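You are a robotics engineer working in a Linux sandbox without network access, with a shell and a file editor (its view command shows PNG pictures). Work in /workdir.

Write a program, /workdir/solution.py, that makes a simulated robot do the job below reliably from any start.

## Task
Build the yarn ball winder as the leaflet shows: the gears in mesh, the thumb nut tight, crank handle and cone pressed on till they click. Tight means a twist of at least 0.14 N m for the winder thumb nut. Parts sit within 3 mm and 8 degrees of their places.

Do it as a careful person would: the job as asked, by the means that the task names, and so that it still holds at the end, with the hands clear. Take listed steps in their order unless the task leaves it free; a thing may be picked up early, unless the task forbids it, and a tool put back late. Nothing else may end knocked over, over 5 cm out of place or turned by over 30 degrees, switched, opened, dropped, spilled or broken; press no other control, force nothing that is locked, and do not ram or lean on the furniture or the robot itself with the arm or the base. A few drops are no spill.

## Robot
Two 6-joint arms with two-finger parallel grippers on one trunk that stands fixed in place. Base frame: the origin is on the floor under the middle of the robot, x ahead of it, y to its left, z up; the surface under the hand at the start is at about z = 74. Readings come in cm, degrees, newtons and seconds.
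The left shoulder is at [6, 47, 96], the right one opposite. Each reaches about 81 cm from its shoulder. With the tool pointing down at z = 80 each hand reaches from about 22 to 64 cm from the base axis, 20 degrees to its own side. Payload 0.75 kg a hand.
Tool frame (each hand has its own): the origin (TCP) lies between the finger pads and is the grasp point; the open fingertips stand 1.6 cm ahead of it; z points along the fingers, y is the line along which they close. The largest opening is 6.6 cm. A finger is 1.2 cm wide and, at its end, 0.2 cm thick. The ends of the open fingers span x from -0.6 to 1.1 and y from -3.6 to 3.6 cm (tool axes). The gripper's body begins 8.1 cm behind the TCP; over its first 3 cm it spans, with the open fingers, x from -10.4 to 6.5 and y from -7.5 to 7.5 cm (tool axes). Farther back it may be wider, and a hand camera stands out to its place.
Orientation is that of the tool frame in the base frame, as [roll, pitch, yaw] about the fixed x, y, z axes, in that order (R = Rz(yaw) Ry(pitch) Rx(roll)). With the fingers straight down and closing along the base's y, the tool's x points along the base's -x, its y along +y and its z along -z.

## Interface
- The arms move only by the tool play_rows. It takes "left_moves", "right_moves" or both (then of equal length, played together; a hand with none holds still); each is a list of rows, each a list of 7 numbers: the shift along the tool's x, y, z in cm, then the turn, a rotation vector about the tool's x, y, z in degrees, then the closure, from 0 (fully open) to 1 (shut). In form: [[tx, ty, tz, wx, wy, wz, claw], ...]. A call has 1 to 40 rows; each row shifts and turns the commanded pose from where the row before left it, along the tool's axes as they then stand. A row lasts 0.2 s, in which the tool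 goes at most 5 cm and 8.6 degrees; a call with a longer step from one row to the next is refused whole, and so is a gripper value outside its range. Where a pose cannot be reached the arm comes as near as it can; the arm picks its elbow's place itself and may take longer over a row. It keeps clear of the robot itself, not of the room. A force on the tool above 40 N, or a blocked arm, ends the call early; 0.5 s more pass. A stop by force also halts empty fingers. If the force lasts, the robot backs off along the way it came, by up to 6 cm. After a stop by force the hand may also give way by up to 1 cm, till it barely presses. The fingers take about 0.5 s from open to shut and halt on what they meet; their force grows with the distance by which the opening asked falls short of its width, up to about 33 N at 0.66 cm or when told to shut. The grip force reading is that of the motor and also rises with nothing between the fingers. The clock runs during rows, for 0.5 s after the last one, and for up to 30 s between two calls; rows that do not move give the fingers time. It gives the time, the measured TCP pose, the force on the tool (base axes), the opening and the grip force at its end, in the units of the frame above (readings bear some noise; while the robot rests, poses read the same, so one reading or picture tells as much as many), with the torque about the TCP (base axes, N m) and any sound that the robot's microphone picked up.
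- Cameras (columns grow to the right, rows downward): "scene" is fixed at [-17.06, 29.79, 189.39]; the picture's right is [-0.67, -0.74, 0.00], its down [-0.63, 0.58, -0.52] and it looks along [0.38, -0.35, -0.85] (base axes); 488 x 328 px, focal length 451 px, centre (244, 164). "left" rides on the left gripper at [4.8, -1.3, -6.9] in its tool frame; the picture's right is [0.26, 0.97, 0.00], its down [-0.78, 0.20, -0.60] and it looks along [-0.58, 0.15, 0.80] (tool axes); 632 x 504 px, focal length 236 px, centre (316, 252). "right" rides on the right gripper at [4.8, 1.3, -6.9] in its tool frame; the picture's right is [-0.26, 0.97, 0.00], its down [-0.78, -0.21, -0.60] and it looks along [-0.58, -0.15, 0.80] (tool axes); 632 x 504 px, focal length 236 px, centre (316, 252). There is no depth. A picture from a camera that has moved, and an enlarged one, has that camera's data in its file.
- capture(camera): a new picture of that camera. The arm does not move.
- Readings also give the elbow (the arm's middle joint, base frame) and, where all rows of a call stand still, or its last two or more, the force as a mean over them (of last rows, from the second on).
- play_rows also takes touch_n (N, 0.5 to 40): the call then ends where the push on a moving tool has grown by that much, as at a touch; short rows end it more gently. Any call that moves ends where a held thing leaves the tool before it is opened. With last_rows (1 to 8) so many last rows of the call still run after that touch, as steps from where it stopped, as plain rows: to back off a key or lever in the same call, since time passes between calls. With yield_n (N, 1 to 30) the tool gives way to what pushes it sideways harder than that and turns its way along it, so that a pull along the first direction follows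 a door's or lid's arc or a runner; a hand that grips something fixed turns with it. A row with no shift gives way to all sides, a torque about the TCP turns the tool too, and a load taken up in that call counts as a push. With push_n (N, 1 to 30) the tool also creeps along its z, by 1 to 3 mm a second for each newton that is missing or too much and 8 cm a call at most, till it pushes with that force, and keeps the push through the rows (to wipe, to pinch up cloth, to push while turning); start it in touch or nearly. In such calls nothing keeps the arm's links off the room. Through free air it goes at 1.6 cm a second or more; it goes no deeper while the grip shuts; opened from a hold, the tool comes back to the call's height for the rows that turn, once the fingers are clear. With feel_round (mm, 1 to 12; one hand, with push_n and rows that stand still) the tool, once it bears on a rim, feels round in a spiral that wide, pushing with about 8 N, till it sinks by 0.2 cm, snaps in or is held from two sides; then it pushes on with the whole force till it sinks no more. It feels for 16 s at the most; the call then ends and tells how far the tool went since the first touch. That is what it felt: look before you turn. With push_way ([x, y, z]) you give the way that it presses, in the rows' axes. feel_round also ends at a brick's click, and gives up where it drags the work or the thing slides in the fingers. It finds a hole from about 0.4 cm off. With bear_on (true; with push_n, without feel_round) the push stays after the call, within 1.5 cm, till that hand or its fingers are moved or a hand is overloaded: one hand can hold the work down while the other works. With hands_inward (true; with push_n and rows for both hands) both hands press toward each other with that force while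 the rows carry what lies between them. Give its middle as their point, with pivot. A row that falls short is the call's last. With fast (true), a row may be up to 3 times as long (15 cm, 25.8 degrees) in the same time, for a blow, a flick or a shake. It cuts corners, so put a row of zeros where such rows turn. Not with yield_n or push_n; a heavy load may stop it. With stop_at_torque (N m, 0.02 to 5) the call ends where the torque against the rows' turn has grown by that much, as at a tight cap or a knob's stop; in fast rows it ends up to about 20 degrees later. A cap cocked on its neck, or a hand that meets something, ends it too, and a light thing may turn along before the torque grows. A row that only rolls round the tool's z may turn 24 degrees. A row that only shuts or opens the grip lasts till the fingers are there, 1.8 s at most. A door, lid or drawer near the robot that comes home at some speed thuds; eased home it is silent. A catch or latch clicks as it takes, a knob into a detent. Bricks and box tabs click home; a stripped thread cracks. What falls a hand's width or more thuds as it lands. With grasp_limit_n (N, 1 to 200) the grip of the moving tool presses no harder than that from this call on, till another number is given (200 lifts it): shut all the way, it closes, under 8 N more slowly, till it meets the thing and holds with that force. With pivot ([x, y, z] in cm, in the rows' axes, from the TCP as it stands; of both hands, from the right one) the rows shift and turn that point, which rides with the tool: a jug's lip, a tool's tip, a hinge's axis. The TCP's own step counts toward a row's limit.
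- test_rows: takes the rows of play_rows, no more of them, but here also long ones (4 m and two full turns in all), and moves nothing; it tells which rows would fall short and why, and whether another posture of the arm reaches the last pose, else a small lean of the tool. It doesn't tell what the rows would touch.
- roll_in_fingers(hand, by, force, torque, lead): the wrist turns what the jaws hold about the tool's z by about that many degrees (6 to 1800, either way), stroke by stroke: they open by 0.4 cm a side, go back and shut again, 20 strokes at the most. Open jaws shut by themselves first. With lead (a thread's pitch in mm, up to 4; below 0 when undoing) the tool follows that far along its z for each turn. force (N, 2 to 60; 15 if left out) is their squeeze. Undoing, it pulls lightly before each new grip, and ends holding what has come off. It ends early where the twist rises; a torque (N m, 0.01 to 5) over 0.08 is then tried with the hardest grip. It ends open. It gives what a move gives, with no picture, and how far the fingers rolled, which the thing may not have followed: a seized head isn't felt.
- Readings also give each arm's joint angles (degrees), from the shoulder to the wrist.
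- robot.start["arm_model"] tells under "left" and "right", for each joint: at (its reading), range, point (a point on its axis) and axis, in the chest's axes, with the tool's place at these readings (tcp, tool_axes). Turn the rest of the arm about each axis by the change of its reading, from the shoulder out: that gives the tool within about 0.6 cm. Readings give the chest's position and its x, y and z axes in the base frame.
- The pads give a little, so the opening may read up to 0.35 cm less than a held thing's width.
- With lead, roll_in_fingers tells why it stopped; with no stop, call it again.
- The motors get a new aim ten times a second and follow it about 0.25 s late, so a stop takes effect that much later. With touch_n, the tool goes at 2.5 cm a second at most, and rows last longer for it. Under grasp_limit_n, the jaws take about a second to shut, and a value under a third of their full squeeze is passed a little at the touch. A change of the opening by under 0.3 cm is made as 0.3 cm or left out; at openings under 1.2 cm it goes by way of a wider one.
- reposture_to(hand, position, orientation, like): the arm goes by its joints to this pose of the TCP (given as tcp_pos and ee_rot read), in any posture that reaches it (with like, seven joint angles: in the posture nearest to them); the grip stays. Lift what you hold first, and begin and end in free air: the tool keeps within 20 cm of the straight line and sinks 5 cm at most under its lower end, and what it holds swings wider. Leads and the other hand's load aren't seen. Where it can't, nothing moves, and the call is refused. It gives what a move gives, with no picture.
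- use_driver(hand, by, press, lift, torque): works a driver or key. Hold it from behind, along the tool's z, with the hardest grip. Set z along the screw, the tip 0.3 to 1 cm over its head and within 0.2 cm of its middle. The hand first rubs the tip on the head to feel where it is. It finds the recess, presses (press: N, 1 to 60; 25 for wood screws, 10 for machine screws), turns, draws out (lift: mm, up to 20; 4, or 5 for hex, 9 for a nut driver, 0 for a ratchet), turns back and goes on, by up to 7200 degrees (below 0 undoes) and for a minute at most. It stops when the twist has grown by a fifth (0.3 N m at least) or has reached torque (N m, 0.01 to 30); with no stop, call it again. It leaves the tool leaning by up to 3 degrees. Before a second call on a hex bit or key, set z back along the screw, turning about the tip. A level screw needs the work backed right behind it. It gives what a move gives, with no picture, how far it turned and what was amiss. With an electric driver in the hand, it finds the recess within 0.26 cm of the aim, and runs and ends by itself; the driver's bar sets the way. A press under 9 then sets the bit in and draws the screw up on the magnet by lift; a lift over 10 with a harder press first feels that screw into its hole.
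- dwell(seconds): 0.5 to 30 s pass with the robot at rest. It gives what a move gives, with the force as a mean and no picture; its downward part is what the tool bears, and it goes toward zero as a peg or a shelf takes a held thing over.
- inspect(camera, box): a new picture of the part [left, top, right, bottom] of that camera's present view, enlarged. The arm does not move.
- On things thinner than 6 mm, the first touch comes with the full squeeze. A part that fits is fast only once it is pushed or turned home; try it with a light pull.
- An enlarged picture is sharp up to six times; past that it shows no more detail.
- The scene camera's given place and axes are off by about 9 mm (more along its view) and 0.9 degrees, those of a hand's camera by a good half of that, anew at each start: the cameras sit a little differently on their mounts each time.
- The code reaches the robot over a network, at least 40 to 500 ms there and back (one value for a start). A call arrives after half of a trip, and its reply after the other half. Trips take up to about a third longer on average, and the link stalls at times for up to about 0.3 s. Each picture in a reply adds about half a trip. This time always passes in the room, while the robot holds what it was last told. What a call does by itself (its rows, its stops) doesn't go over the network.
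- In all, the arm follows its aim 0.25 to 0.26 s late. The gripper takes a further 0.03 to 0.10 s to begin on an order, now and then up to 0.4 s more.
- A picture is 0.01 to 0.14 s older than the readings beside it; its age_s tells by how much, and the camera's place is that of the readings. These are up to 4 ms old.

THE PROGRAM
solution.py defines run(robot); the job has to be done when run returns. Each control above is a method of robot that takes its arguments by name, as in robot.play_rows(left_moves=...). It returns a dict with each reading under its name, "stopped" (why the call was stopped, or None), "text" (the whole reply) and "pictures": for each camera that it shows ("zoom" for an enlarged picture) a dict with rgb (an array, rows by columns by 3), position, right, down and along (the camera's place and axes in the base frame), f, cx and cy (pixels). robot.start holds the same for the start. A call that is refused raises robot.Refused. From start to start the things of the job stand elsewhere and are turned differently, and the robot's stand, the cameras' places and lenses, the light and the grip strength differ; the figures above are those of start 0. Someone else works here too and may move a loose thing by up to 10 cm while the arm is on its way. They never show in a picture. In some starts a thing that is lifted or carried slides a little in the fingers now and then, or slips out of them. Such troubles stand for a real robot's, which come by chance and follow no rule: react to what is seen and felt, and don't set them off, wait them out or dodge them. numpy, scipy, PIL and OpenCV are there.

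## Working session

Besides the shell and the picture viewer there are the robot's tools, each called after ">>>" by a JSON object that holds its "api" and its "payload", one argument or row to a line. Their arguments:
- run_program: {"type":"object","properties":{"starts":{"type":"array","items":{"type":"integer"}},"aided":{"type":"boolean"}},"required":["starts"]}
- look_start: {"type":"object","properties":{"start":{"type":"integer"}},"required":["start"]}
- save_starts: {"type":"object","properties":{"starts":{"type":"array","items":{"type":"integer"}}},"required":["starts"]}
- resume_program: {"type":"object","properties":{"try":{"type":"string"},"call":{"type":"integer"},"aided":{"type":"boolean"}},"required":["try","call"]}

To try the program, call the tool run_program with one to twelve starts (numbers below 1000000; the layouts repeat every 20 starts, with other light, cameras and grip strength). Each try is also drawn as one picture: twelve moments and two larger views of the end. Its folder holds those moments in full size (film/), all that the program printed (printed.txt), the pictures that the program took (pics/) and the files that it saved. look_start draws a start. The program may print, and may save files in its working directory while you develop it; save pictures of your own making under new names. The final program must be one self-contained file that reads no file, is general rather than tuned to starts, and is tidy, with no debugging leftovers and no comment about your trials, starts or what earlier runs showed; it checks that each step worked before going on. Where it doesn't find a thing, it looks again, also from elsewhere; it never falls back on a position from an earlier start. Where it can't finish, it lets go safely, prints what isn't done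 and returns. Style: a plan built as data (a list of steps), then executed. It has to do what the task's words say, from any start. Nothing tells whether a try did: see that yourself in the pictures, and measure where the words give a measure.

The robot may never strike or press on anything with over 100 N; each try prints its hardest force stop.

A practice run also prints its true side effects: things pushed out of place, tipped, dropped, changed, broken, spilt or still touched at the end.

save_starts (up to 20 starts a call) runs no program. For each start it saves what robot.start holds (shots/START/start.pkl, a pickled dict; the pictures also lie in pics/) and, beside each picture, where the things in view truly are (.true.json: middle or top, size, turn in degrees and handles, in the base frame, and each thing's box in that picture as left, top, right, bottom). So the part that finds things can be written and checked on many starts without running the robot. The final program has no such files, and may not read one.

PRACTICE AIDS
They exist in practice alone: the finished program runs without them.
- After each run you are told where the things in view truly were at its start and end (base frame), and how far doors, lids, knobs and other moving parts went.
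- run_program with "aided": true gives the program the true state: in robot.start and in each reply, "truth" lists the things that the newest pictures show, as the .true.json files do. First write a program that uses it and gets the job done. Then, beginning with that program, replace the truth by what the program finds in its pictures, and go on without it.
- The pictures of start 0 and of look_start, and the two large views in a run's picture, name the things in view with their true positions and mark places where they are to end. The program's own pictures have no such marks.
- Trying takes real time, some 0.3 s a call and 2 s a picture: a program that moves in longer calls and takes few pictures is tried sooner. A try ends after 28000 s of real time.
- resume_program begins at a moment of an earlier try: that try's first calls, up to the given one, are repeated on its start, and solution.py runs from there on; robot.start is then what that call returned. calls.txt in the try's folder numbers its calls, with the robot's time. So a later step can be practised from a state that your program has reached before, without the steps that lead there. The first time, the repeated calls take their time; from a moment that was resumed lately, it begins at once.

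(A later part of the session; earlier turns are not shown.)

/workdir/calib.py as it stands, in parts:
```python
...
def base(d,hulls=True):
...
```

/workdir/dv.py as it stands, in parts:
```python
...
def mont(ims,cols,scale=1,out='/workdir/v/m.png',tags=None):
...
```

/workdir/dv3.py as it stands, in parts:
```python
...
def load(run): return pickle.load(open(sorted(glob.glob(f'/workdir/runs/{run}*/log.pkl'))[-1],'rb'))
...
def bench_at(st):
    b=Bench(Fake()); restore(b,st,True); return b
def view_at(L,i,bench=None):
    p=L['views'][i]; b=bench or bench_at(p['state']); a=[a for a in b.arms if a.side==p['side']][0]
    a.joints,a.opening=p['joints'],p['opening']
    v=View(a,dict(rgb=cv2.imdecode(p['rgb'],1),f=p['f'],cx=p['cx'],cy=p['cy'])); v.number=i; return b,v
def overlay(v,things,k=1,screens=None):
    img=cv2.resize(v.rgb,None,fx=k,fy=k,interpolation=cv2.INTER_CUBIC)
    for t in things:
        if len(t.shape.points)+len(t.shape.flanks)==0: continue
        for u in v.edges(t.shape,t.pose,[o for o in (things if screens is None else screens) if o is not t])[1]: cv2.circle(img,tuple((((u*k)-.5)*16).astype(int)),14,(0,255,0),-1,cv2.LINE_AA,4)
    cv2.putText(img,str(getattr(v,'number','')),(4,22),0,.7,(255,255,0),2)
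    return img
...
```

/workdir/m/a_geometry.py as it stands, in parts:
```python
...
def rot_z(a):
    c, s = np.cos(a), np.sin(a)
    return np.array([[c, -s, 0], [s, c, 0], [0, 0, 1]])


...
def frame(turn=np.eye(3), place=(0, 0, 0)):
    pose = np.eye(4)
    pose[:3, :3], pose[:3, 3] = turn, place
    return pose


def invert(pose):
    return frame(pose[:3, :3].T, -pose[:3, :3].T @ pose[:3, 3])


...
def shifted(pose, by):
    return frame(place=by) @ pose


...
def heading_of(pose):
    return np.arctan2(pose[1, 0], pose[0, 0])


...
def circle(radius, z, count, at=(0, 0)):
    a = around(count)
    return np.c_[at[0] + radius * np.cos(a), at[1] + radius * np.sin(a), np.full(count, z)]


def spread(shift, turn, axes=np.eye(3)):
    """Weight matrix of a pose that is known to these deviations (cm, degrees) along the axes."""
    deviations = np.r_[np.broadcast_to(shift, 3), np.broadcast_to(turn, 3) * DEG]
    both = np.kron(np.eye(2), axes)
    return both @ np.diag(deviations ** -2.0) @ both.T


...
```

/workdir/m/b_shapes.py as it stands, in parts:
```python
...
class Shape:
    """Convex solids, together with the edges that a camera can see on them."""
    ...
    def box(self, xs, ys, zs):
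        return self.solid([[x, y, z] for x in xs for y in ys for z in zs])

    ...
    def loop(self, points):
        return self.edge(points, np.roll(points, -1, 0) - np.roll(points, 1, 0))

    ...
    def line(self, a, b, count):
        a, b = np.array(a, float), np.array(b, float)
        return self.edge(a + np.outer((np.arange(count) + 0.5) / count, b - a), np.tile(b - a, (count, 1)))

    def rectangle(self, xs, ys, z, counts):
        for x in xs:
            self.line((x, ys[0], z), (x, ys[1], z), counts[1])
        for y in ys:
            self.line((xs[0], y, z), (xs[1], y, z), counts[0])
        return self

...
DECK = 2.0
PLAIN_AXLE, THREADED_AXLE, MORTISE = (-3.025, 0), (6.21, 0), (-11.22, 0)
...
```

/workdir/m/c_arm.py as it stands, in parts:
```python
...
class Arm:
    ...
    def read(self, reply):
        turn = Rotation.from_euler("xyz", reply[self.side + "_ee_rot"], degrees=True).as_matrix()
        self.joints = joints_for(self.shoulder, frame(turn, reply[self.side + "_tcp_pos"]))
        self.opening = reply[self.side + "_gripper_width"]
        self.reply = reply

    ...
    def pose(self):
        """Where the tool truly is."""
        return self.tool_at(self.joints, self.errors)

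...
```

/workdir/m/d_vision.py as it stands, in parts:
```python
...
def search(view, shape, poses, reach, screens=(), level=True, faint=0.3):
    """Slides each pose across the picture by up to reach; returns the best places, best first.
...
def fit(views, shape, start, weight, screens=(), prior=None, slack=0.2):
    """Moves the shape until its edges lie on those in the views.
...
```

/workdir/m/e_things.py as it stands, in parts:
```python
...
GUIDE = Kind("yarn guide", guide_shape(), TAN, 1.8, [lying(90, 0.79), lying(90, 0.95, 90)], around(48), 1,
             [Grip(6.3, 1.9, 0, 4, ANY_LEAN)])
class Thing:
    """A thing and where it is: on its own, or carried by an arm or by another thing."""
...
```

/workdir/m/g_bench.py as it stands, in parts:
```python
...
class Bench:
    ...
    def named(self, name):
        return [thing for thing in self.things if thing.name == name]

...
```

```bash
cd /workdir && cat m/j_handling.py m/k_fastening.py m/w_plan.py x_dev.py dv3.py mkres.py
```

```text
# ---------------------------------------------------------------- measuring close up

SEEN, FAINTLY_SEEN = 0.36, 0.28


def turned(part, axis, angles):
    """The part's pose turned about its middle by each of the angles (degrees)."""
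    return [twist(np.r_[0, 0, 0, axis * angle * DEG], part.middle) @ part.pose for angle in angles]


def spins_of(part):
    """The turns about its own axis (degrees) by which a toothed part may have crept."""
    return (0, -4, 4, 8) if part.kind in (NUT, SMALL_GEAR, LARGE_GEAR) else (0,)


def best_fit(view, part, starts, weight, screens):
    fits = [fit([view], part.shape, start, weight, screens, slack=0.3) for start in starts]
    best = max(fits, key=lambda found: found.score)
    return best._replace(pose=best_twin([view], part.kind, best.pose, screens))


def measure_loose(bench, arm, part, reach):
    """Measures a part that lies within reach of its known place; returns whether it is there."""
    view, screens = look(arm, surroundings(part, reach)), bench.others(part)
    angles = np.arange(-12, 13, 4)
    if part.kind in (SPACER, CRANK, CONE) and tilt_of(part.pose) < 45 * DEG:
        angles = [0]
    elif part.kind is CRANK:
        angles = np.r_[angles, angles + 180]
    poses = turned(part, UP, angles)
    starts = [part.pose] + search(view, part.shape, poses, reach, screens)[:3]
    found = best_fit(view, part, starts, rest_weight(part.kind, part.pose, 0.4), screens)
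    note("loose", part, found)
    if found.score > SEEN:
        part.put(levelled(part.kind, found.pose))
    return found.score > SEEN


def measure_held(bench, arm):
    """Measures how the part sits in the fingers; returns the view."""
    part = arm.held
    view = look(arm, surroundings(part, 1))
    poses = [pose @ frame(rot_z(spin * DEG)) for pose in turned(part, arm.pose[:3, 1], np.arange(-18, 19, 6))
             for spin in spins_of(part)]
    starts = [part.pose] + search(view, part.shape, poses, 0.8, level=False)[:2]
    against_pads = np.r_[0, 0, 0, np.cross(part.pose[:3, 2], arm.pose[:3, 1])] / (0.7 * DEG)
    found = best_fit(view, part, starts, spread(0.3, 5) + np.outer(against_pads, against_pads), bench.others(part))
    note("held", part, found)
    if found.score > FAINTLY_SEEN:
        part.put(found.pose, arm)
    return view


def measure_winder(bench, arm, close_view):
    """Measures how the gears on the base are turned, and then the base together with them."""
    base, shape = bench.base, base_shape()
    views = [look(arm, surroundings(base, 0.5)), close_view]
    gears = [thing for thing in bench.things if thing.fitted and thing.kind in (LARGE_GEAR, SMALL_GEAR)]
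    for gear in gears:
        screens = bench.others(gear)
        found = min([fit(views, gear.shape, start, spread(0.15, (0.3, 0.3, 5)), screens, slack=0.3)
                     for start in turned(gear, UP, (gear.kind.headings - gear.kind.headings[2]) / DEG)], key=lambda found: -found.score)
        note("gear", gear, found)
        if found.score > SEEN:
            gear.local = frame(rot_z(heading_of(invert(base.pose) @ found.pose)), gear.local[:3, 3])
        shape.add(gear.shape, gear.local)
    found = fit(views, shape, base.pose, spread(0.15, 0.3), bench.others(base, *gears), bench.home, slack=0.3)
    note("base", base, found)
    base.put(found.pose)


def height_over(bench, arm, part, seat):
    """Measures a part that stands on the way in to its seat; returns how far it is above the seat."""
    view = look(arm, surroundings(part, 1.5))
    measure_winder(bench, arm, view)
    host, screens = bench.named(seat.host.name)[0], bench.others(part)
    seated = frame(host.pose[:3, :3] @ rot_z(heading_of(invert(host.pose) @ part.pose)), apply(host.pose, seat.place))
    starts = [seated @ frame(rot_z(spin * DEG), (0, 0, height))
              for height in np.arange(0, seat.depth, 0.1) for spin in spins_of(part)]
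    starts.sort(key=lambda pose: -agreement_in(view, part.shape, pose, screens).sum())
    found = best_fit(view, part, starts[:5], spread((0.05, 0.05, 0.5), (1, 1, 5)), screens)
    note("over", part, found, found.pose[:3, 3] - seated[:3, 3])
    if found.score < SEEN:
        raise Setback(f"the {part.name} cannot be made out on the winder")
    part.put(found.pose, host)
    return found.pose[2, 3] - seated[2, 3]


# ---------------------------------------------------------------- taking and leaving parts

def take(bench, part, move):
    """Closes in on the part, looking again on the way, grips it and lifts it free."""
    arm = move.arm
    planned = part.pose @ move.grasp
    arm.grip(move.opening)
    bench.travel(arm, backed(planned, STAND_OFFS[0]))
    for stand_off, reach in zip(STAND_OFFS, (1.5, 0.6)):
        arm.settle(backed(part.pose @ move.grasp, stand_off), within=0.3)
        if not measure_loose(bench, arm, part, reach):
            find_again(bench, arm, part)
            raise Setback(f"the {part.name} was not where it had been")
    arm.settle(part.pose @ move.grasp, within=0.12, tries=3, step=0.6)
    arm.grip(0)
    note("grip", arm.opening, move.width)
    if not -0.55 < arm.opening - move.width < 0.3:
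        raise Setback(f"the fingers have missed the {part.name}")
    part.put(part.pose, arm)
    arm.held = part
    arm.glide(shifted(arm.pose, UP * (lift_of(part) + 0.5)), step=0.4)
    measure_held(bench, arm)


def bring(arm, pose, **how):
    """Settles the hand so that the part which it holds has this pose."""
    arm.settle(pose @ invert(arm.held.local), arm.held.local[:3, 3], **how)


def let_go(bench, move, carrier=None):
    arm, part = move.arm, move.arm.held
    arm.follow([arm.joints])
    part.put(part.pose, carrier)
    arm.held = None
    arm.grip(move.opening)
    withdraw(bench, arm)


def withdraw(bench, arm):
    """Draws the hand back along its fingers: by 4 cm, or further where that is free."""
    tools = np.array([backed(arm.pose, by) for by in (4, 6, 8)])
    free = (joint_room(joints_for(arm.shoulder, tools)) > 0) & (bench.room(tools, hand_points(round(arm.opening, 1))) > 0)
    arm.glide(tools[np.cumprod(free[1:]).sum()], step=0.6)


def set_down(bench, move):
    """Stands the held part on the table."""
    arm, part = move.arm, move.arm.held
    above = shifted(move.goal, UP * (0.6 + HOVER))
    bench.travel(arm, above @ invert(part.local))
    measure_held(bench, arm)
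    bring(arm, above, within=0.2)
    arm.glide(shifted(move.goal, -0.3 * UP) @ invert(part.local), step=0.25)
    let_go(bench, move)
    part.put(move.goal)
    measure_loose(bench, arm, part, 1.0)


def nearest_seated(bench, seat, pose):
    return max(seated_poses(bench, seat), key=lambda seated: np.trace(seated[:3, :3].T @ pose[:3, :3]))


def line_up(bench, move, seat):
    """Holds the part just above the way in to its seat; returns the pose that it is to have there."""
    arm, part, goal = move.arm, move.arm.held, move.goal
    for _ in range(4):
        measure_winder(bench, arm, measure_held(bench, arm))
        goal = nearest_seated(bench, seat, goal)
        miss = difference(shifted(goal, UP * (seat.depth + HOVER)), part.pose, part.pose[:3, 3])
        note("miss", miss[:3], miss[3:] / DEG)
        if np.linalg.norm(miss[:3]) < 0.25 and np.linalg.norm(miss[3:]) < 1.5 * DEG:
            break
        bring(arm, shifted(goal, UP * (seat.depth + HOVER)), within=0.08, step=0.5)
    bring(arm, shifted(goal, UP * (seat.depth + 0.35)), within=0.08, tries=3, step=0.2)
    return goal


def lower(arm, goal, height, step=0.2):
    """Lowers the held part to that height above the goal; returns how high it truly stays."""
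    arm.glide(shifted(goal, UP * height) @ invert(arm.held.local), step)
    note("lower", height, arm.held.pose[:3, 3] - goal[:3, 3], difference(arm.held.pose, goal, goal[:3, 3])[3:] / DEG, arm.reply[arm.side + "_wrist_force"])
    return arm.held.pose[2, 3] - goal[2, 3]


# ---------------------------------------------------------------- fastening

NUT_OPENING = 3.8
NUT_TORQUE = 0.24
ROLL_STIFFNESS = 0.15 / DEG


def over_nut(arm, nut, roll):
    """The upright tool pose in which the wrist, at this roll, turns about the nut's axis."""
    tool = frame(rot_y(np.pi), nut.pose[:3, 3] + 2.05 * UP)
    return tool @ frame(rot_z(roll - arm.joints_at(tool)[5]))


def clear_stroke(bench, arm, nut):
    """The first and last roll of the longest stroke in which the hand touches nothing."""
    rolls = np.arange(-150, 151, 10) * DEG
    clear = bench.room(np.array([over_nut(arm, nut, roll) for roll in rolls]), hand_points(NUT_OPENING),
                       [nut, *bench.named(LARGE_GEAR.name)]) > 0.3
    stretches = np.split(np.arange(len(rolls)), np.flatnonzero(np.diff(clear)) + 1)
    longest = max(stretches, key=lambda stretch: clear[stretch].sum())
    return rolls[longest[0]], rolls[longest[-1]]


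def holds_torque(arm):
    """Turns on, a little at a time; returns whether the twist rises to that of a tight nut."""
    for _ in range(10):
        arm.roll(2.5 * DEG, 1.3 * DEG)
        by_lag = (arm.order[5] - arm.joints[5]) * ROLL_STIFFNESS
        note("torque", by_lag, arm.reply[arm.side + "_ft_torque"][2])
        if (by_lag + arm.reply[arm.side + "_ft_torque"][2]) / 2 > NUT_TORQUE + 0.04:
            return True
    return False


def screw_down(bench, arm, nut, seat):
    """Runs the nut, which the hand holds on the end of the thread, down stroke by stroke and tightens it."""
    first, last = clear_stroke(bench, arm, nut)
    arm.roll(first - arm.joints[5], 8 * DEG)
    for _ in range(int(9 * 2 * np.pi / (last - first + 0.1)) + 3):
        seated = arm.roll(last - first, 8 * DEG, stop_at_torque=0.1)
        note("stroke", seated, arm.joints[5] / DEG, arm.opening)
        nut.put(nut.pose)
        arm.held = None
        arm.grip(NUT_OPENING)
        arm.roll(first - arm.joints[5], 22 * DEG)
        height = height_over(bench, arm, nut, seat)
        arm.settle(over_nut(arm, nut, first), within=0.1, tries=3)
        arm.grip(0)
        if (seated or height < 0.05) and holds_torque(arm):
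            return height
    raise Setback("the thumb nut does not come tight")


# ---------------------------------------------------------------- the plan

SEATS = [
    (SPACER, Seat(BASE, (*PLAIN_AXLE, DECK), 4.17, any_turn)),
    (SPACER, Seat(BASE, (*THREADED_AXLE, DECK), 5.1, any_turn)),
    (LARGE_GEAR, Seat(BASE, (*THREADED_AXLE, DECK + 1), 4.1, pin_outwards)),
    (SMALL_GEAR, Seat(BASE, (*PLAIN_AXLE, DECK + 1), 3.17, in_mesh)),
    (NUT, Seat(BASE, (*THREADED_AXLE, DECK + 3.87), 1.23, any_turn, 0)),
    (CRANK, Seat(LARGE_GEAR, (*CRANK_PIN, 1.2), 2.2, any_turn)),
    (CONE, Seat(SMALL_GEAR, (0, 0, 2.15), 1.85, any_turn)),
    (GUIDE, Seat(BASE, (*MORTISE, DECK), 1.6, either_way)),
]


# ================= development only
import pickle, time, traceback, base64, zlib
LOG = []
np.set_printoptions(precision=2, suppress=True, linewidth=200)
_View_init = View.__init__
TRUTH = {}
def _view_init(self, arm, picture):
    _View_init(self, arm, picture)
    if not getattr(arm.robot, 'is_dev', False): return
    self.number = len(LOG)
    rgb = np.asarray(picture['rgb']).clip(0, 255).astype(np.uint8)
    LOG.append(dict(side=arm.side, joints=arm.joints, opening=arm.opening, errors=arm.errors, f=picture['f'], cx=picture['cx'], cy=picture['cy'], call=arm.robot.calls,
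                    rgb=cv2.imencode('.jpg', rgb, [1, 95, cv2.IMWRITE_JPEG_SAMPLING_FACTOR, cv2.IMWRITE_JPEG_SAMPLING_FACTOR_444])[1],
                    state=state_of(BENCH[0]) if BENCH else None, truth=arm.robot.truth))
View.__init__ = _view_init
BENCH = []
KINDS = {k: v for k, v in globals().items() if isinstance(v, Kind)}
def state_of(bench):
    ids = {id(t): i for i, t in enumerate(bench.things)}; ids.update({id(a): a.side for a in bench.arms}); ids[id(None)] = None
    return dict(things=[dict(kind=[k for k, v in KINDS.items() if v is t.kind][0], local=t.local, pose=t.pose, fitted=t.fitted, carrier=ids.get(id(t.carrier))) for t in bench.things], home=bench.home, floor=bench.floor,
                arms=[dict({k: getattr(a, k) for k in ('errors', 'falling', 'claw', 'order', 'given_mount', 'shoulder', 'joints', 'opening')}, lag=a.lag.copy(), held=ids.get(id(a.held))) for a in bench.arms])
def restore(bench, st, offline=False):
    bench.things = [Thing(KINDS[t['kind']], t['local']) for t in st['things']]
    arms = {a.side: a for a in bench.arms}
    for th, t in zip(bench.things, st['things']):
        th.fitted = t['fitted']; c = t['carrier']
        th.carrier = None if c is None else arms[c] if isinstance(c, str) else bench.things[c]
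    bench.home = st['home']; bench.floor = st['floor']; bench.base = (bench.named('base') or [None])[0]
    for a, d in zip(bench.arms, st['arms']):
        for k, v in d.items():
            if offline or k not in ('joints', 'opening'): setattr(a, k, v)
        a.held = None if d['held'] is None else bench.things[d['held']]
class DevRobot:
    is_dev = True
    def __init__(self, robot, calls=0):
        self.r = robot; self.start = robot.start; self.Refused = robot.Refused; self.calls = calls; self.truth = robot.start.get('truth'); self.trace = []
    def __getattr__(self, name):
        f = getattr(self.r, name)
        def call(**kw):
            self.calls += 1
            r = f(**kw)
            if r.get('truth'): self.truth = [t for t in r['truth'] if 'size' in t]
            if name not in ('inspect', 'capture'): self.trace.append((self.calls, name, kw, {k: v for k, v in r.items() if k not in ('pictures', 'truth')}))
            return r
        return call
STATES = {}
def mark(bench, name):
    STATES[name] = (bench.robot.calls, state_of(bench))
def dump(bench):
    pickle.dump(dict(views=LOG, states=STATES, trace=bench.robot.trace, lens={s: {k: (v if k != 'rgb' else np.shape(v)) for k, v in bench.robot.start['pictures'][s].items()} for s in ('left', 'right')}), open('log.pkl', 'wb')); open('notes.txt', 'w').write('\n'.join(NOTES))
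def note(tag, *a):
    out = []
    for x in a:
        if isinstance(x, Thing): th = x; out.append(x.name)
        elif isinstance(x, Fit):
            d = difference(x.pose, th.pose, th.middle); out.append(f"s{x.score:.2f} n{x.count} d{d[:3]} {np.round(d[3:]/DEG,1)}")
        elif isinstance(x, float): out.append(f"{x:.2f}")
        else: out.append(str(np.round(x, 2)) if isinstance(x, (np.ndarray, list)) else str(x))
    b = BENCH[0] if BENCH else None
    if VERBOSE[0]: print(f"c{b.robot.calls if b else 0} v{len(LOG)-1} {tag}", *out)
    NOTES.append(f"c{b.robot.calls if b else 0} v{len(LOG)-1} {tag} " + ' '.join(out))
VERBOSE = [True]; NOTES = []
def begin(robot):
    """A bench, restored from the embedded state if there is one."""
    st = globals().get('RESUME')
    if st is None:
        bench = Bench(DevRobot(robot)); BENCH.append(bench); return bench
    st = pickle.loads(zlib.decompress(base64.b64decode(st)))
    dev = DevRobot(robot, st['calls']); dev.start = dict(robot.start, pictures={s: dict(p, rgb=np.zeros(p['rgb'], np.uint8)) for s, p in st['lens'].items()})
    if 'left_tcp_pos' not in dev.start: dev.start = dict(robot.dwell(seconds=0.5), pictures=dev.start['pictures']); dev.calls += 1
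    bench = Bench(dev); BENCH.append(bench); restore(bench, st['state']); return bench
import glob,pickle,sys,time,copy
exec(''.join(open(f).read() for f in sorted(glob.glob('/workdir/m/[a-w]_*.py')))+open('/workdir/x_dev.py').read())
from dv import mont
def load(run): return pickle.load(open(sorted(glob.glob(f'/workdir/runs/{run}*/log.pkl'))[-1],'rb'))
class Fake:
    class Refused(Exception): pass
    def __init__(s,lens=None):
        s.start=pickle.load(open('/workdir/shots/0/start.pkl','rb'))
def bench_at(st):
    b=Bench(Fake()); restore(b,st,True); return b
def view_at(L,i,bench=None):
    p=L['views'][i]; b=bench or bench_at(p['state']); a=[a for a in b.arms if a.side==p['side']][0]
    a.joints,a.opening=p['joints'],p['opening']
    v=View(a,dict(rgb=cv2.imdecode(p['rgb'],1),f=p['f'],cx=p['cx'],cy=p['cy'])); v.number=i; return b,v
def overlay(v,things,k=1,screens=None):
    img=cv2.resize(v.rgb,None,fx=k,fy=k,interpolation=cv2.INTER_CUBIC)
    for t in things:
        if len(t.shape.points)+len(t.shape.flanks)==0: continue
        for u in v.edges(t.shape,t.pose,[o for o in (things if screens is None else screens) if o is not t])[1]: cv2.circle(img,tuple((((u*k)-.5)*16).astype(int)),14,(0,255,0),-1,cv2.LINE_AA,4)
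    cv2.putText(img,str(getattr(v,'number','')),(4,22),0,.7,(255,255,0),2)
    return img
def show(run,idx,cols=3,scale=.66,later=0,plain=False):
    L=load(run); ims=[]
    for i in idx:
        i%=len(L['views']); st=L['views'][min(i+later,len(L['views'])-1)]['state'] if later<99 else list(L['states'].values())[-1][1]
        b,v=view_at(L,i,bench_at(st)); ims.append(overlay(v,[] if plain else b.things))
    mont(ims,cols,scale)
if __name__=='__main__':
    show(sys.argv[1],eval(sys.argv[2]),*map(eval,sys.argv[3:]))
# usage: mkres.py run mark -> x_state.py
import sys,pickle,glob,zlib,base64
d=sorted(glob.glob(f'/workdir/runs/{sys.argv[1]}*/log.pkl'))[-1]; L=pickle.load(open(d,'rb'))
if len(sys.argv)<3: print({k:v[0] for k,v in L['states'].items()}); sys.exit()
calls,state=L['states'][sys.argv[2]]
open('x_state.py','w').write("\nRESUME = %r\n"%base64.b64encode(zlib.compress(pickle.dumps(dict(calls=calls,state=state,lens=L['lens'])))).decode())
print(d.split('/')[-2],'call',calls)
```

```bash
cd /workdir && cat x_run9.py x_run8.py && cat runs/023_start0/notes.txt | cut -c1-200 && python dv3.py 023 "[0,1,3,7,11]" 3 0.7 && cat dv.py | head -30
```

```text
def run(robot):
    bench = begin(robot); R = bench.robot
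    try:
        kind, seat = SEATS[7]
        part = bench.named(kind.name)[0]
        move, last = next_move(bench, part, seat); arm = move.arm
        print('==', part.name, arm.side, 'lean', round(lean_of(part.pose @ move.grasp)), round(lean_of(move.goal @ move.grasp)), last)
        take(bench, part, move)
        bench.travel(arm, shifted(move.goal, UP * (seat.depth + HOVER)) @ invert(part.local))
        mark(bench, 'hover')
        goal = line_up(bench, move, seat)
        lower(arm, goal, seat.depth - 0.8)
        measure_held(bench, arm)
        lower(arm, goal, -0.3)
        measure_held(bench, arm)
        mark(bench, 'in')
        let_go(bench, move)
        print('height', height_over(bench, arm, part, seat), [t for t in R.truth if kind.name in t['name']])
    except Exception:
        traceback.print_exc(file=__import__('sys').stdout)
    dump(bench)

def say(arm, r):
    arm.read(r)
    print('  ', r['stopped'], r.get('heard'), 'tip', apply(arm.pose, TIP) - TOP[0], 'F', r.get(arm.side + '_mean force'), arm.opening)
TIP = (0.38, 0, 1.6); TOP = [0]
def run(robot):
    bench = begin(robot); R = bench.robot; arm = bench.arms[0]; VERBOSE[0] = False
    try:
        for kind, seat in SEATS[5:7]:
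          for k in range(3):
            part = bench.named(kind.name)[0]
            if kind is CRANK:
                move = Move(arm, None, 1.9, 3.2, None, 0)
            else:
                move, last = next_move(bench, part, seat); arm = move.arm
                print('==', part.name, arm.side, 'lean', round(lean_of(part.pose @ move.grasp)), round(lean_of(move.goal @ move.grasp)), last)
                take(bench, part, move)
                if not last: set_down(bench, move); continue
                bench.travel(arm, shifted(move.goal, UP * (seat.depth + HOVER)) @ invert(part.local))
                goal = line_up(bench, move, seat)
                VERBOSE[0] = True
                lower(arm, goal, seat.depth - 0.8)
                lower(arm, goal, -0.1)
                mark(bench, kind.name + ' on')
            let_go(bench, move)
            print('height', height_over(bench, arm, part, seat), [t['foot_top_z'] for t in R.truth if kind.name in t['name']])
            arm.grip(0)
            top = apply(part.pose, (0, 0, part.shape.corners[:, 2].max())); TOP[0] = top
            tool = frame(arm.pose[:3, :3], top) @ frame(place=-np.array(TIP))
            arm.settle(shifted(tool, UP * 0.5), TIP, within=0.1, tries=3)
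            look(arm, surroundings(part, 1))
            arm.glide(shifted(tool, -0.2 * UP), 0.2)
            mark(bench, kind.name + ' touched')
            for f in (8, 11, 14, 17, 20, 23, 26, 30):
                r = R.play_rows(right_moves=[[0] * 6 + [1]] * 8, push_n=f); say(arm, r)
                if r.get('heard'): break
            look(arm, surroundings(part, 1))
            arm.anchor(); withdraw(bench, arm); arm.grip(4)
            print('height', height_over(bench, arm, part, seat), [t['foot_top_z'] for t in R.truth if kind.name in t['name']]); part.fitted = True
            mark(bench, kind.name); VERBOSE[0] = False
            break
    except Exception:
        traceback.print_exc(file=__import__('sys').stdout)
    dump(bench)
c409 v0 loose yarn guide s0.79 n47 d[-0.29  0.29  0.61] [-0.7 -0.1  0.3]
c411 v1 loose yarn guide s0.83 n65 d[-0.01 -0.01  0.06] [ 0.3 -0.   0.2]
c413 v1 grip 1.89 1.90
c415 v2 held yarn guide s0.71 n38 d[-0.07 -0.03 -0.16] [ 0.  -1.   0.4]
c417 v3 held yarn guide s0.74 n39 d[ 0. -0. -0.] [-0.   0.   0.6]
c418 v4 gear small gear s0.00 n0 d[ 0.  0. -0.] [ -0.    0.  -10.3]
c418 v4 gear large gear s0.00 n0 d[-0.  0. -0.] [-0.   0.  -5.6]
c418 v4 base base s0.72 n118 d[-0.09  0.07 -0.05] [-0.1  0.1 -0.1]
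c418 v4 miss [-0.19  0.21 -0.21] [-0.1   0.42 -0.4 ]
c424 v5 held yarn guide s0.75 n38 d[-0.   -0.01 -0.  ] [ 0.1  0.  -0.3]
c425 v6 gear small gear s0.00 n0 d[0. 0. 0.] [ -0.    0.  -10.3]
c425 v6 gear large gear s0.00 n0 d[-0.  0.  0.] [-0.   0.  -5.6]
c425 v6 base base s0.74 n117 d[-0.01 -0.02 -0.02] [ 0.1 -0.   0. ]
c425 v6 miss [-0.25  0.36 -0.36] [0.63 0.31 0.41]
c431 v7 held yarn guide s0.74 n38 d[-0.   -0.01 -0.02] [ 0.1  0.1 -0.2]
c432 v8 gear small gear s0.00 n0 d[ 0. -0. -0.] [ -0.    0.  -10.3]
c432 v8 gear large gear s0.00 n0 d[ 0.  0. -0.] [-0.   0.  -5.6]
c432 v8 base base s0.72 n115 d[ 0.02 -0.01  0.01] [ 0.  -0.2  0. ]
c432 v8 miss [0.12 0.05 0.18] [ 0.14 -0.37  0.14]
c436 v8 lower 0.80 [ 0.21 -0.41  1.97] [-1.02 -0.43  0.26] [-3.3  3.1 10.6]
c437 v9 held yarn guide s0.76 n39 d[-0.03  0.11  0.03] [3.2 1.1 0.3]
c438 v9 lower -0.30 [ 0.01 -1.01  1.58] [-1.82 -0.98 -0.15] [ 0.5 -3.1  3.9]
c439 v10 held yarn guide s0.77 n40 d[-0.01  0.27  0.04] [8.8 0.3 0.1]
c444 v12 gear small gear s0.20 n12 d[ 0.14 -0.04  0.08] [0. 0. 3.]
c444 v12 gear large gear s0.75 n104 d[ 0.04 -0.08  0.05] [-0.1 -0.1  0.5]
c444 v12 base base s0.75 n269 d[ 0.02 -0.    0.09] [-0.2 -0.2  0.1]
c444 v12 over yarn guide s0.86 n64 d[ 0.    0.79 -1.05] [-8.   0.4  0.3] [-0.05  0.12  0.51]
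import pickle,cv2,numpy as np,glob,sys
np.set_printoptions(precision=3,suppress=True,linewidth=170)
def load(run):
    L=pickle.load(open(glob.glob(f'/workdir/runs/{run}*/log.pkl')[0],'rb'))
    for p in L:
        if 'rgb' in p: p['rgb']=cv2.imdecode(p['rgb'],1)
    return L
def mont(ims,cols,scale=1,out='/workdir/v/m.png',tags=None):
    h=max(i.shape[0] for i in ims); w=max(i.shape[1] for i in ims); pad=[]
    for k,i in enumerate(ims):
        if i.ndim==2: i=np.dstack([i]*3)
        p=np.zeros((h,w,3),np.uint8); p[:i.shape[0],:i.shape[1]]=i
        p=cv2.resize(p,None,fx=scale,fy=scale,interpolation=cv2.INTER_CUBIC if scale>1 else cv2.INTER_AREA)
        cv2.putText(p,str(tags[k] if tags else k),(3,14),0,0.5,(0,255,0),1); pad.append(p)
    while len(pad)%cols: pad.append(np.zeros_like(pad[0]))
    cv2.imwrite(out,np.vstack([np.hstack(pad[r:r+cols]) for r in range(0,len(pad),cols)])[...,::-1])
```

View /workdir/v/m.png

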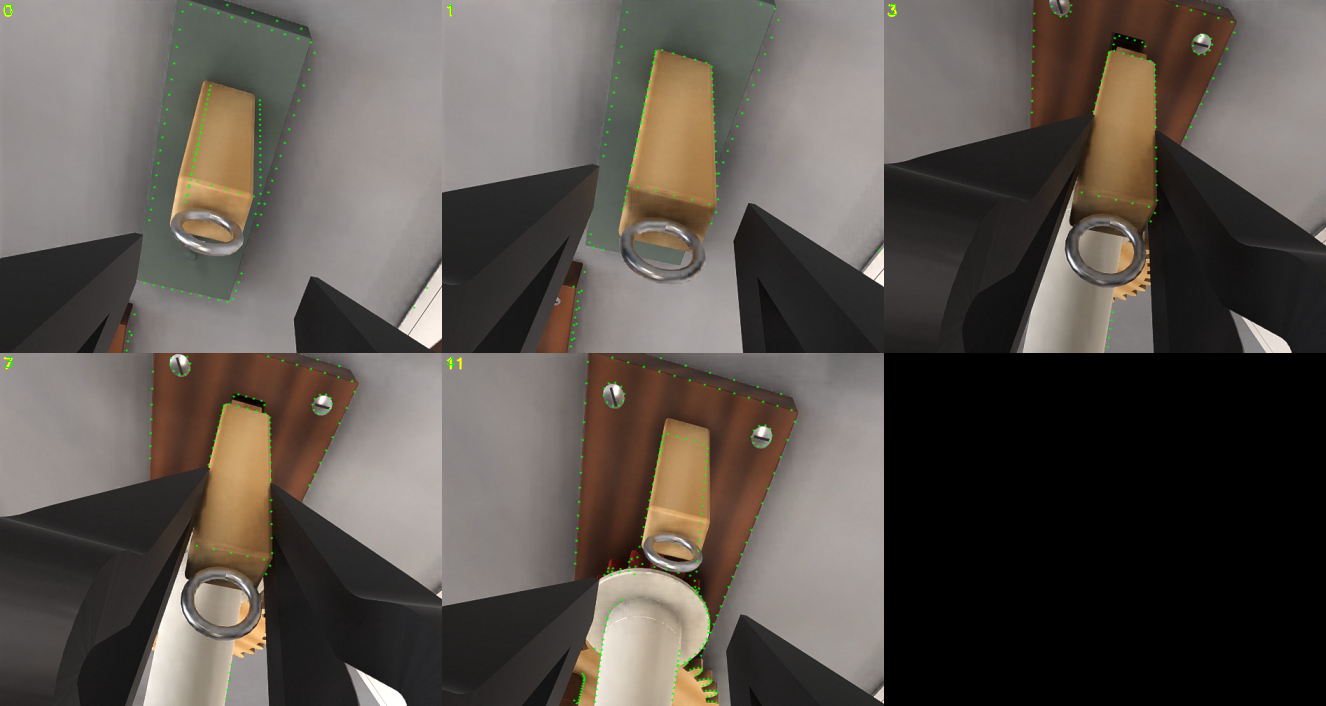

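```bash
cd /workdir && cat t24.py | head -40; python - <<'E'
exec(open('dv3.py').read().split("if __name__")[0])
L=load('023')
for t in L['views'][0]['truth']:
    if 'guide' in t['name'] or 'holder' in t['name']: print(t)
for t in L['views'][11]['truth']:
    if 'guide' in t['name'] or 'base' in t['name']: print(t)
E
```

```text
__name__='x'; exec(open('/workdir/dv3.py').read())
def lobed(mode,R=1.4,A=.03,zl=.36):
    shape = Shape().lathe([(0.8, 0), (0.8, 0.36)], outline=0).lathe([(1.36, zl), (1.36, 1.22)], outline=0)
    n={'c':48,'s':96,'m':48}[mode]; a=around(n)+(np.pi/48 if mode=='m' else 0)
    for r,z in ((R,zl),(R,1.22)):
        rr=r+A*np.cos(24*a); P=np.c_[rr*np.cos(a),rr*np.sin(a),np.full(n,z)]
        e=a+1e-4; r2=r+A*np.cos(24*e); T=np.c_[r2*np.cos(e),r2*np.sin(e),np.full(n,z)]-P
        shape.edge(P,T)
    return shape.ring(0.52,1.3,24)
sets=[('016',[0,1,2,3,5,6]),('017',[0,3,6])]
for run,idx in sets:
  L=load(run)
  for i in idx:
    st=L['views'][min(i+1,len(L['views'])-1)]['state'] if run=='016' and i in(0,2,3,5) else L['views'][i]['state']
    b,v=view_at(L,i,bench_at(st)); part=b.named(NUT.name)[0]; p0=part.pose
    if run=='017' or i==6: p0=frame(np.eye(3),apply(b.base.pose,(*THREADED_AXLE,DECK+3.75+{0:.82,3:.52,6:.2}[i]+(.5 if run=='016' else 0))))
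    out=[]
    for name,sh,hs in (('old',NUT.shape,[0]),('c',lobed('c'),around(96)[:4]),('s',lobed('s'),around(144)[:6]),('m',lobed('m'),around(144)[:6])):
        poses=[p0@frame(rot_z(h)) for h in hs]
        fs=[fit([v],sh,s,spread(.3,(1,1,5)),slack=.3) for s in search(v,sh,poses,.5,level=False)[:3]]
        f=max(fs,key=lambda f:f.score); out.append(f"{name} {f.score:.2f} {(f.pose[:3,3]-p0[:3,3]).round(2)}")
    print(run,i,' | '.join(out))
{'name': 'yarn guide', 'centre': [45.2, 13.0, 80.0], 'size': [1.6, 2.0, 11.6], 'yaw': -90.0, 'tilt': 0, 'foot_top_z': [74.2, 85.7]}
{'name': 'parts holder', 'centre': [45.2, 10.0, 75.6], 'size': [12.0, 4.8, 3.2], 'yaw': -90.0, 'tilt': 0, 'foot_top_z': [74.0, 77.2]}
{'name': 'yarn guide', 'centre': [38.2, -1.3, 80.2], 'size': [1.6, 2.0, 11.6], 'yaw': -90.0, 'tilt': 0, 'foot_top_z': [74.4, 85.9]}
```

```bash
cd /workdir && cat > t25.py <<'E'
__name__='x'; exec(open('/workdir/dv3.py').read())
def gs(hx=.8,hy=1.0,top=8.0,R=1.0,r=.14,H=9.95,ten=(.42,.72)):
    xs,ys=(-hx,hx),(-hy,hy)
    s=Shape().box(xs,ys,(0,top)).rectangle(xs,ys,top,(5,5)).rectangle(xs,ys,0,(8,8))
    s.box((-ten[0],ten[0]),(-ten[1],ten[1]),(-1.6,0))
    for x in xs:
        for y in ys: s.line((x,y,0),(x,y,top),16)
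    for rad in (R,R-2*r):
        s.loop(circle(rad,0,20)[:,[2,0,1]]+[0,0,H-R])
    return s
L=load('023')
def pose_for(i):
    st=L['views'][{0:2,1:2,3:4,7:8,11:12}[i]]['state'] if i in(3,7) else L['views'][{0:1,1:2,11:12}[i]]['state']
    b,v=view_at(L,i,bench_at(st)); g=b.named('yarn guide')[0]; p=g.pose
    if i in (0,1): p=frame(rot_z(heading_of(p)),np.r_[p[:2,3],75.8])
    if i==11: p=b.base.pose@frame(rot_z(round(heading_of(invert(b.base.pose)@p)/np.pi)*np.pi),(*MORTISE,DECK))
    return b,v,p
S=[pose_for(i) for i in (0,1,11,3,7)]
def score(**k):
    sh=gs(**k); out=[]
    for n,(b,v,p) in enumerate(S):
        w=spread((.5,.5,.1),(.5,.5,3)) if n<3 else spread(.6,3)
        fs=[fit([v],sh,q,w,prior=p,slack=.3) for q in [p]+search(v,sh,[p],.8,level=n<3)[:1]+([shifted(p,[0,0,-.5])] if n>2 else [])]
        f=max(fs,key=lambda f:f.score); out.append(f)
    return sum(f.score for f in out),out
k=dict(hx=.77,hy=.97,top=8.0,R=.9,r=.13,H=9.95)
for it in range(3):
    for key,d in (('R',.06),('r',.02),('top',.1),('H',.1),('hx',.03),('hy',.03)):
        c=[k[key]+d*j/(it+1) for j in range(-3,4)]
        sc=[score(**{**k,key:x})[0] for x in c]; k[key]=round(c[int(np.argmax(sc))],3)
    print(k,max(sc))
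_,fs=score(**k); ims=[]
for (b,v,p),f in zip(S,fs):
    print(round(f.score,2),f.pose[:3,3]-p[:3,3]); t=Thing(GUIDE,f.pose); t.shape=gs(**k); ims.append(overlay(v,[t]))
mont(ims,3,.8)
E
python t25.py
```

```text
{'hx': 0.71, 'hy': 1.0, 'top': 8.1, 'R': 0.9, 'r': 0.13, 'H': 9.95} 3.4571786
{'hx': 0.665, 'hy': 1.0, 'top': 8.1, 'R': 0.9, 'r': 0.13, 'H': 9.95} 3.4795818
{'hx': 0.665, 'hy': 1.0, 'top': 8.067, 'R': 0.92, 'r': 0.13, 'H': 9.883} 3.4945436
0.62 [ 0.024 -0.036  0.043]
0.74 [-0.04  -0.356  0.141]
0.74 [-0.002  0.087  0.087]
0.69 [ 0.013 -0.014 -0.367]
0.71 [ 0.02  -0.01  -0.353]
```

View /workdir/v/m.png

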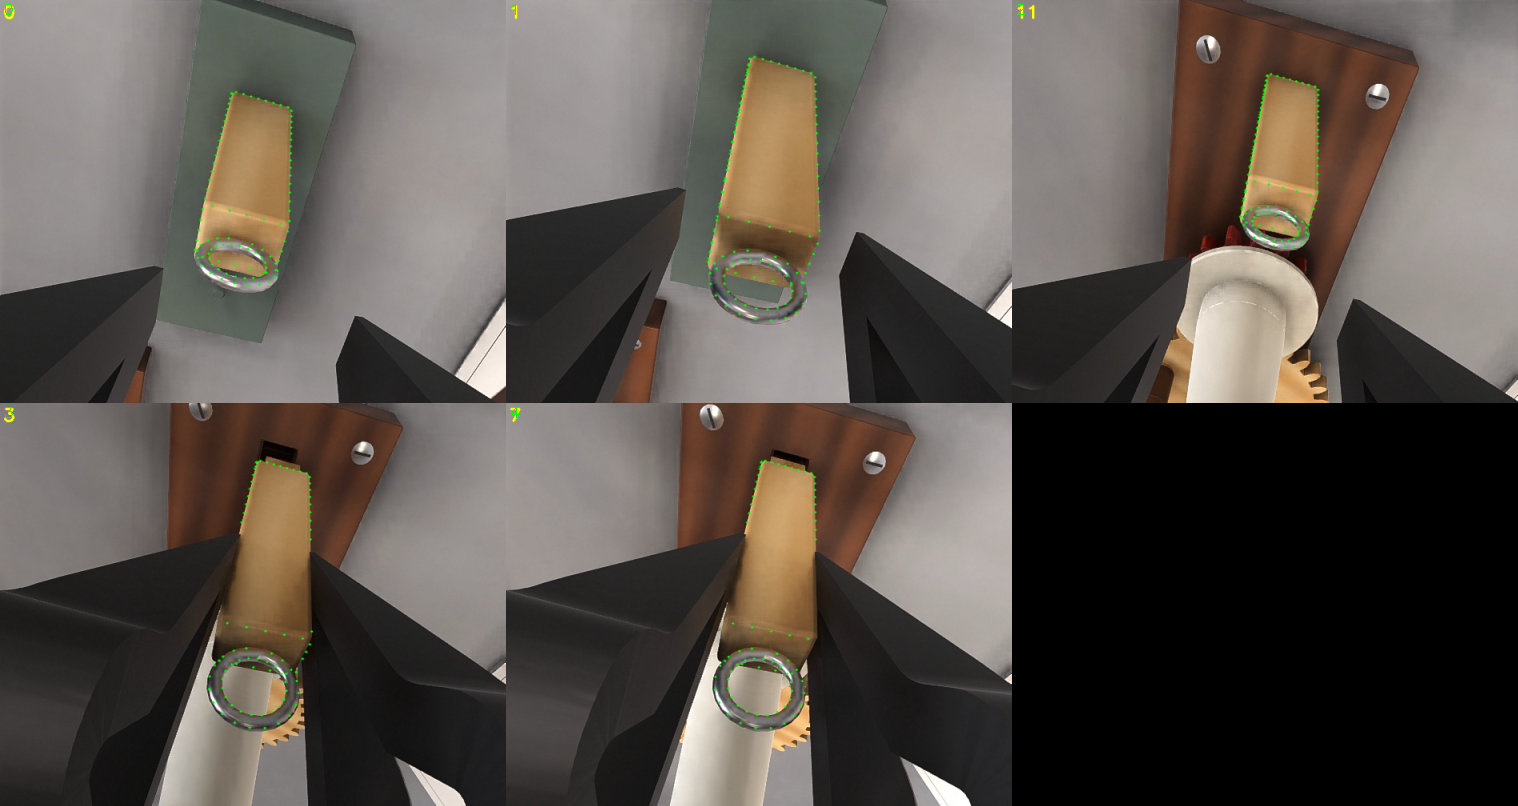

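```bash
cd /workdir && cat > t25b.py <<'E'
src=open('t25.py').read().split("k=dict(")[0]; exec(src)
k=dict(hx=.79,hy=.99,top=8.0,R=.9,r=.13,H=9.95)
for it in range(2):
    for key,d in (('R',.04),('top',.1),('H',.1),('hy',.03)):
        c=[k[key]+d*j/(it+1) for j in range(-3,4)]
        sc=[score(**{**k,key:x})[0] for x in c]; k[key]=round(c[int(np.argmax(sc))],3)
    print(k,max(sc))
_,fs=score(**k); ims=[]
for (b,v,p),f in list(zip(S,fs)):
    print(round(f.score,2),f.pose[:3,3]-p[:3,3]); t=Thing(GUIDE,f.pose); t.shape=gs(**k); im=overlay(v,[t],2); ims.append(im[:,380:900])
mont([ims[1],ims[2],ims[3]],3,1)
E
python t25b.py
```

```text
{'hx': 0.79, 'hy': 0.99, 'top': 8.1, 'R': 0.94, 'r': 0.13, 'H': 10.05} 3.4090784
{'hx': 0.79, 'hy': 0.99, 'top': 8.05, 'R': 0.94, 'r': 0.13, 'H': 10.05} 3.4251854
0.7 [ 0.039 -0.17   0.018]
0.69 [-0.043 -0.501  0.086]
0.76 [-0.009 -0.059  0.026]
0.64 [-0.022 -0.02  -0.619]
0.63 [-0.019 -0.015 -0.601]
```

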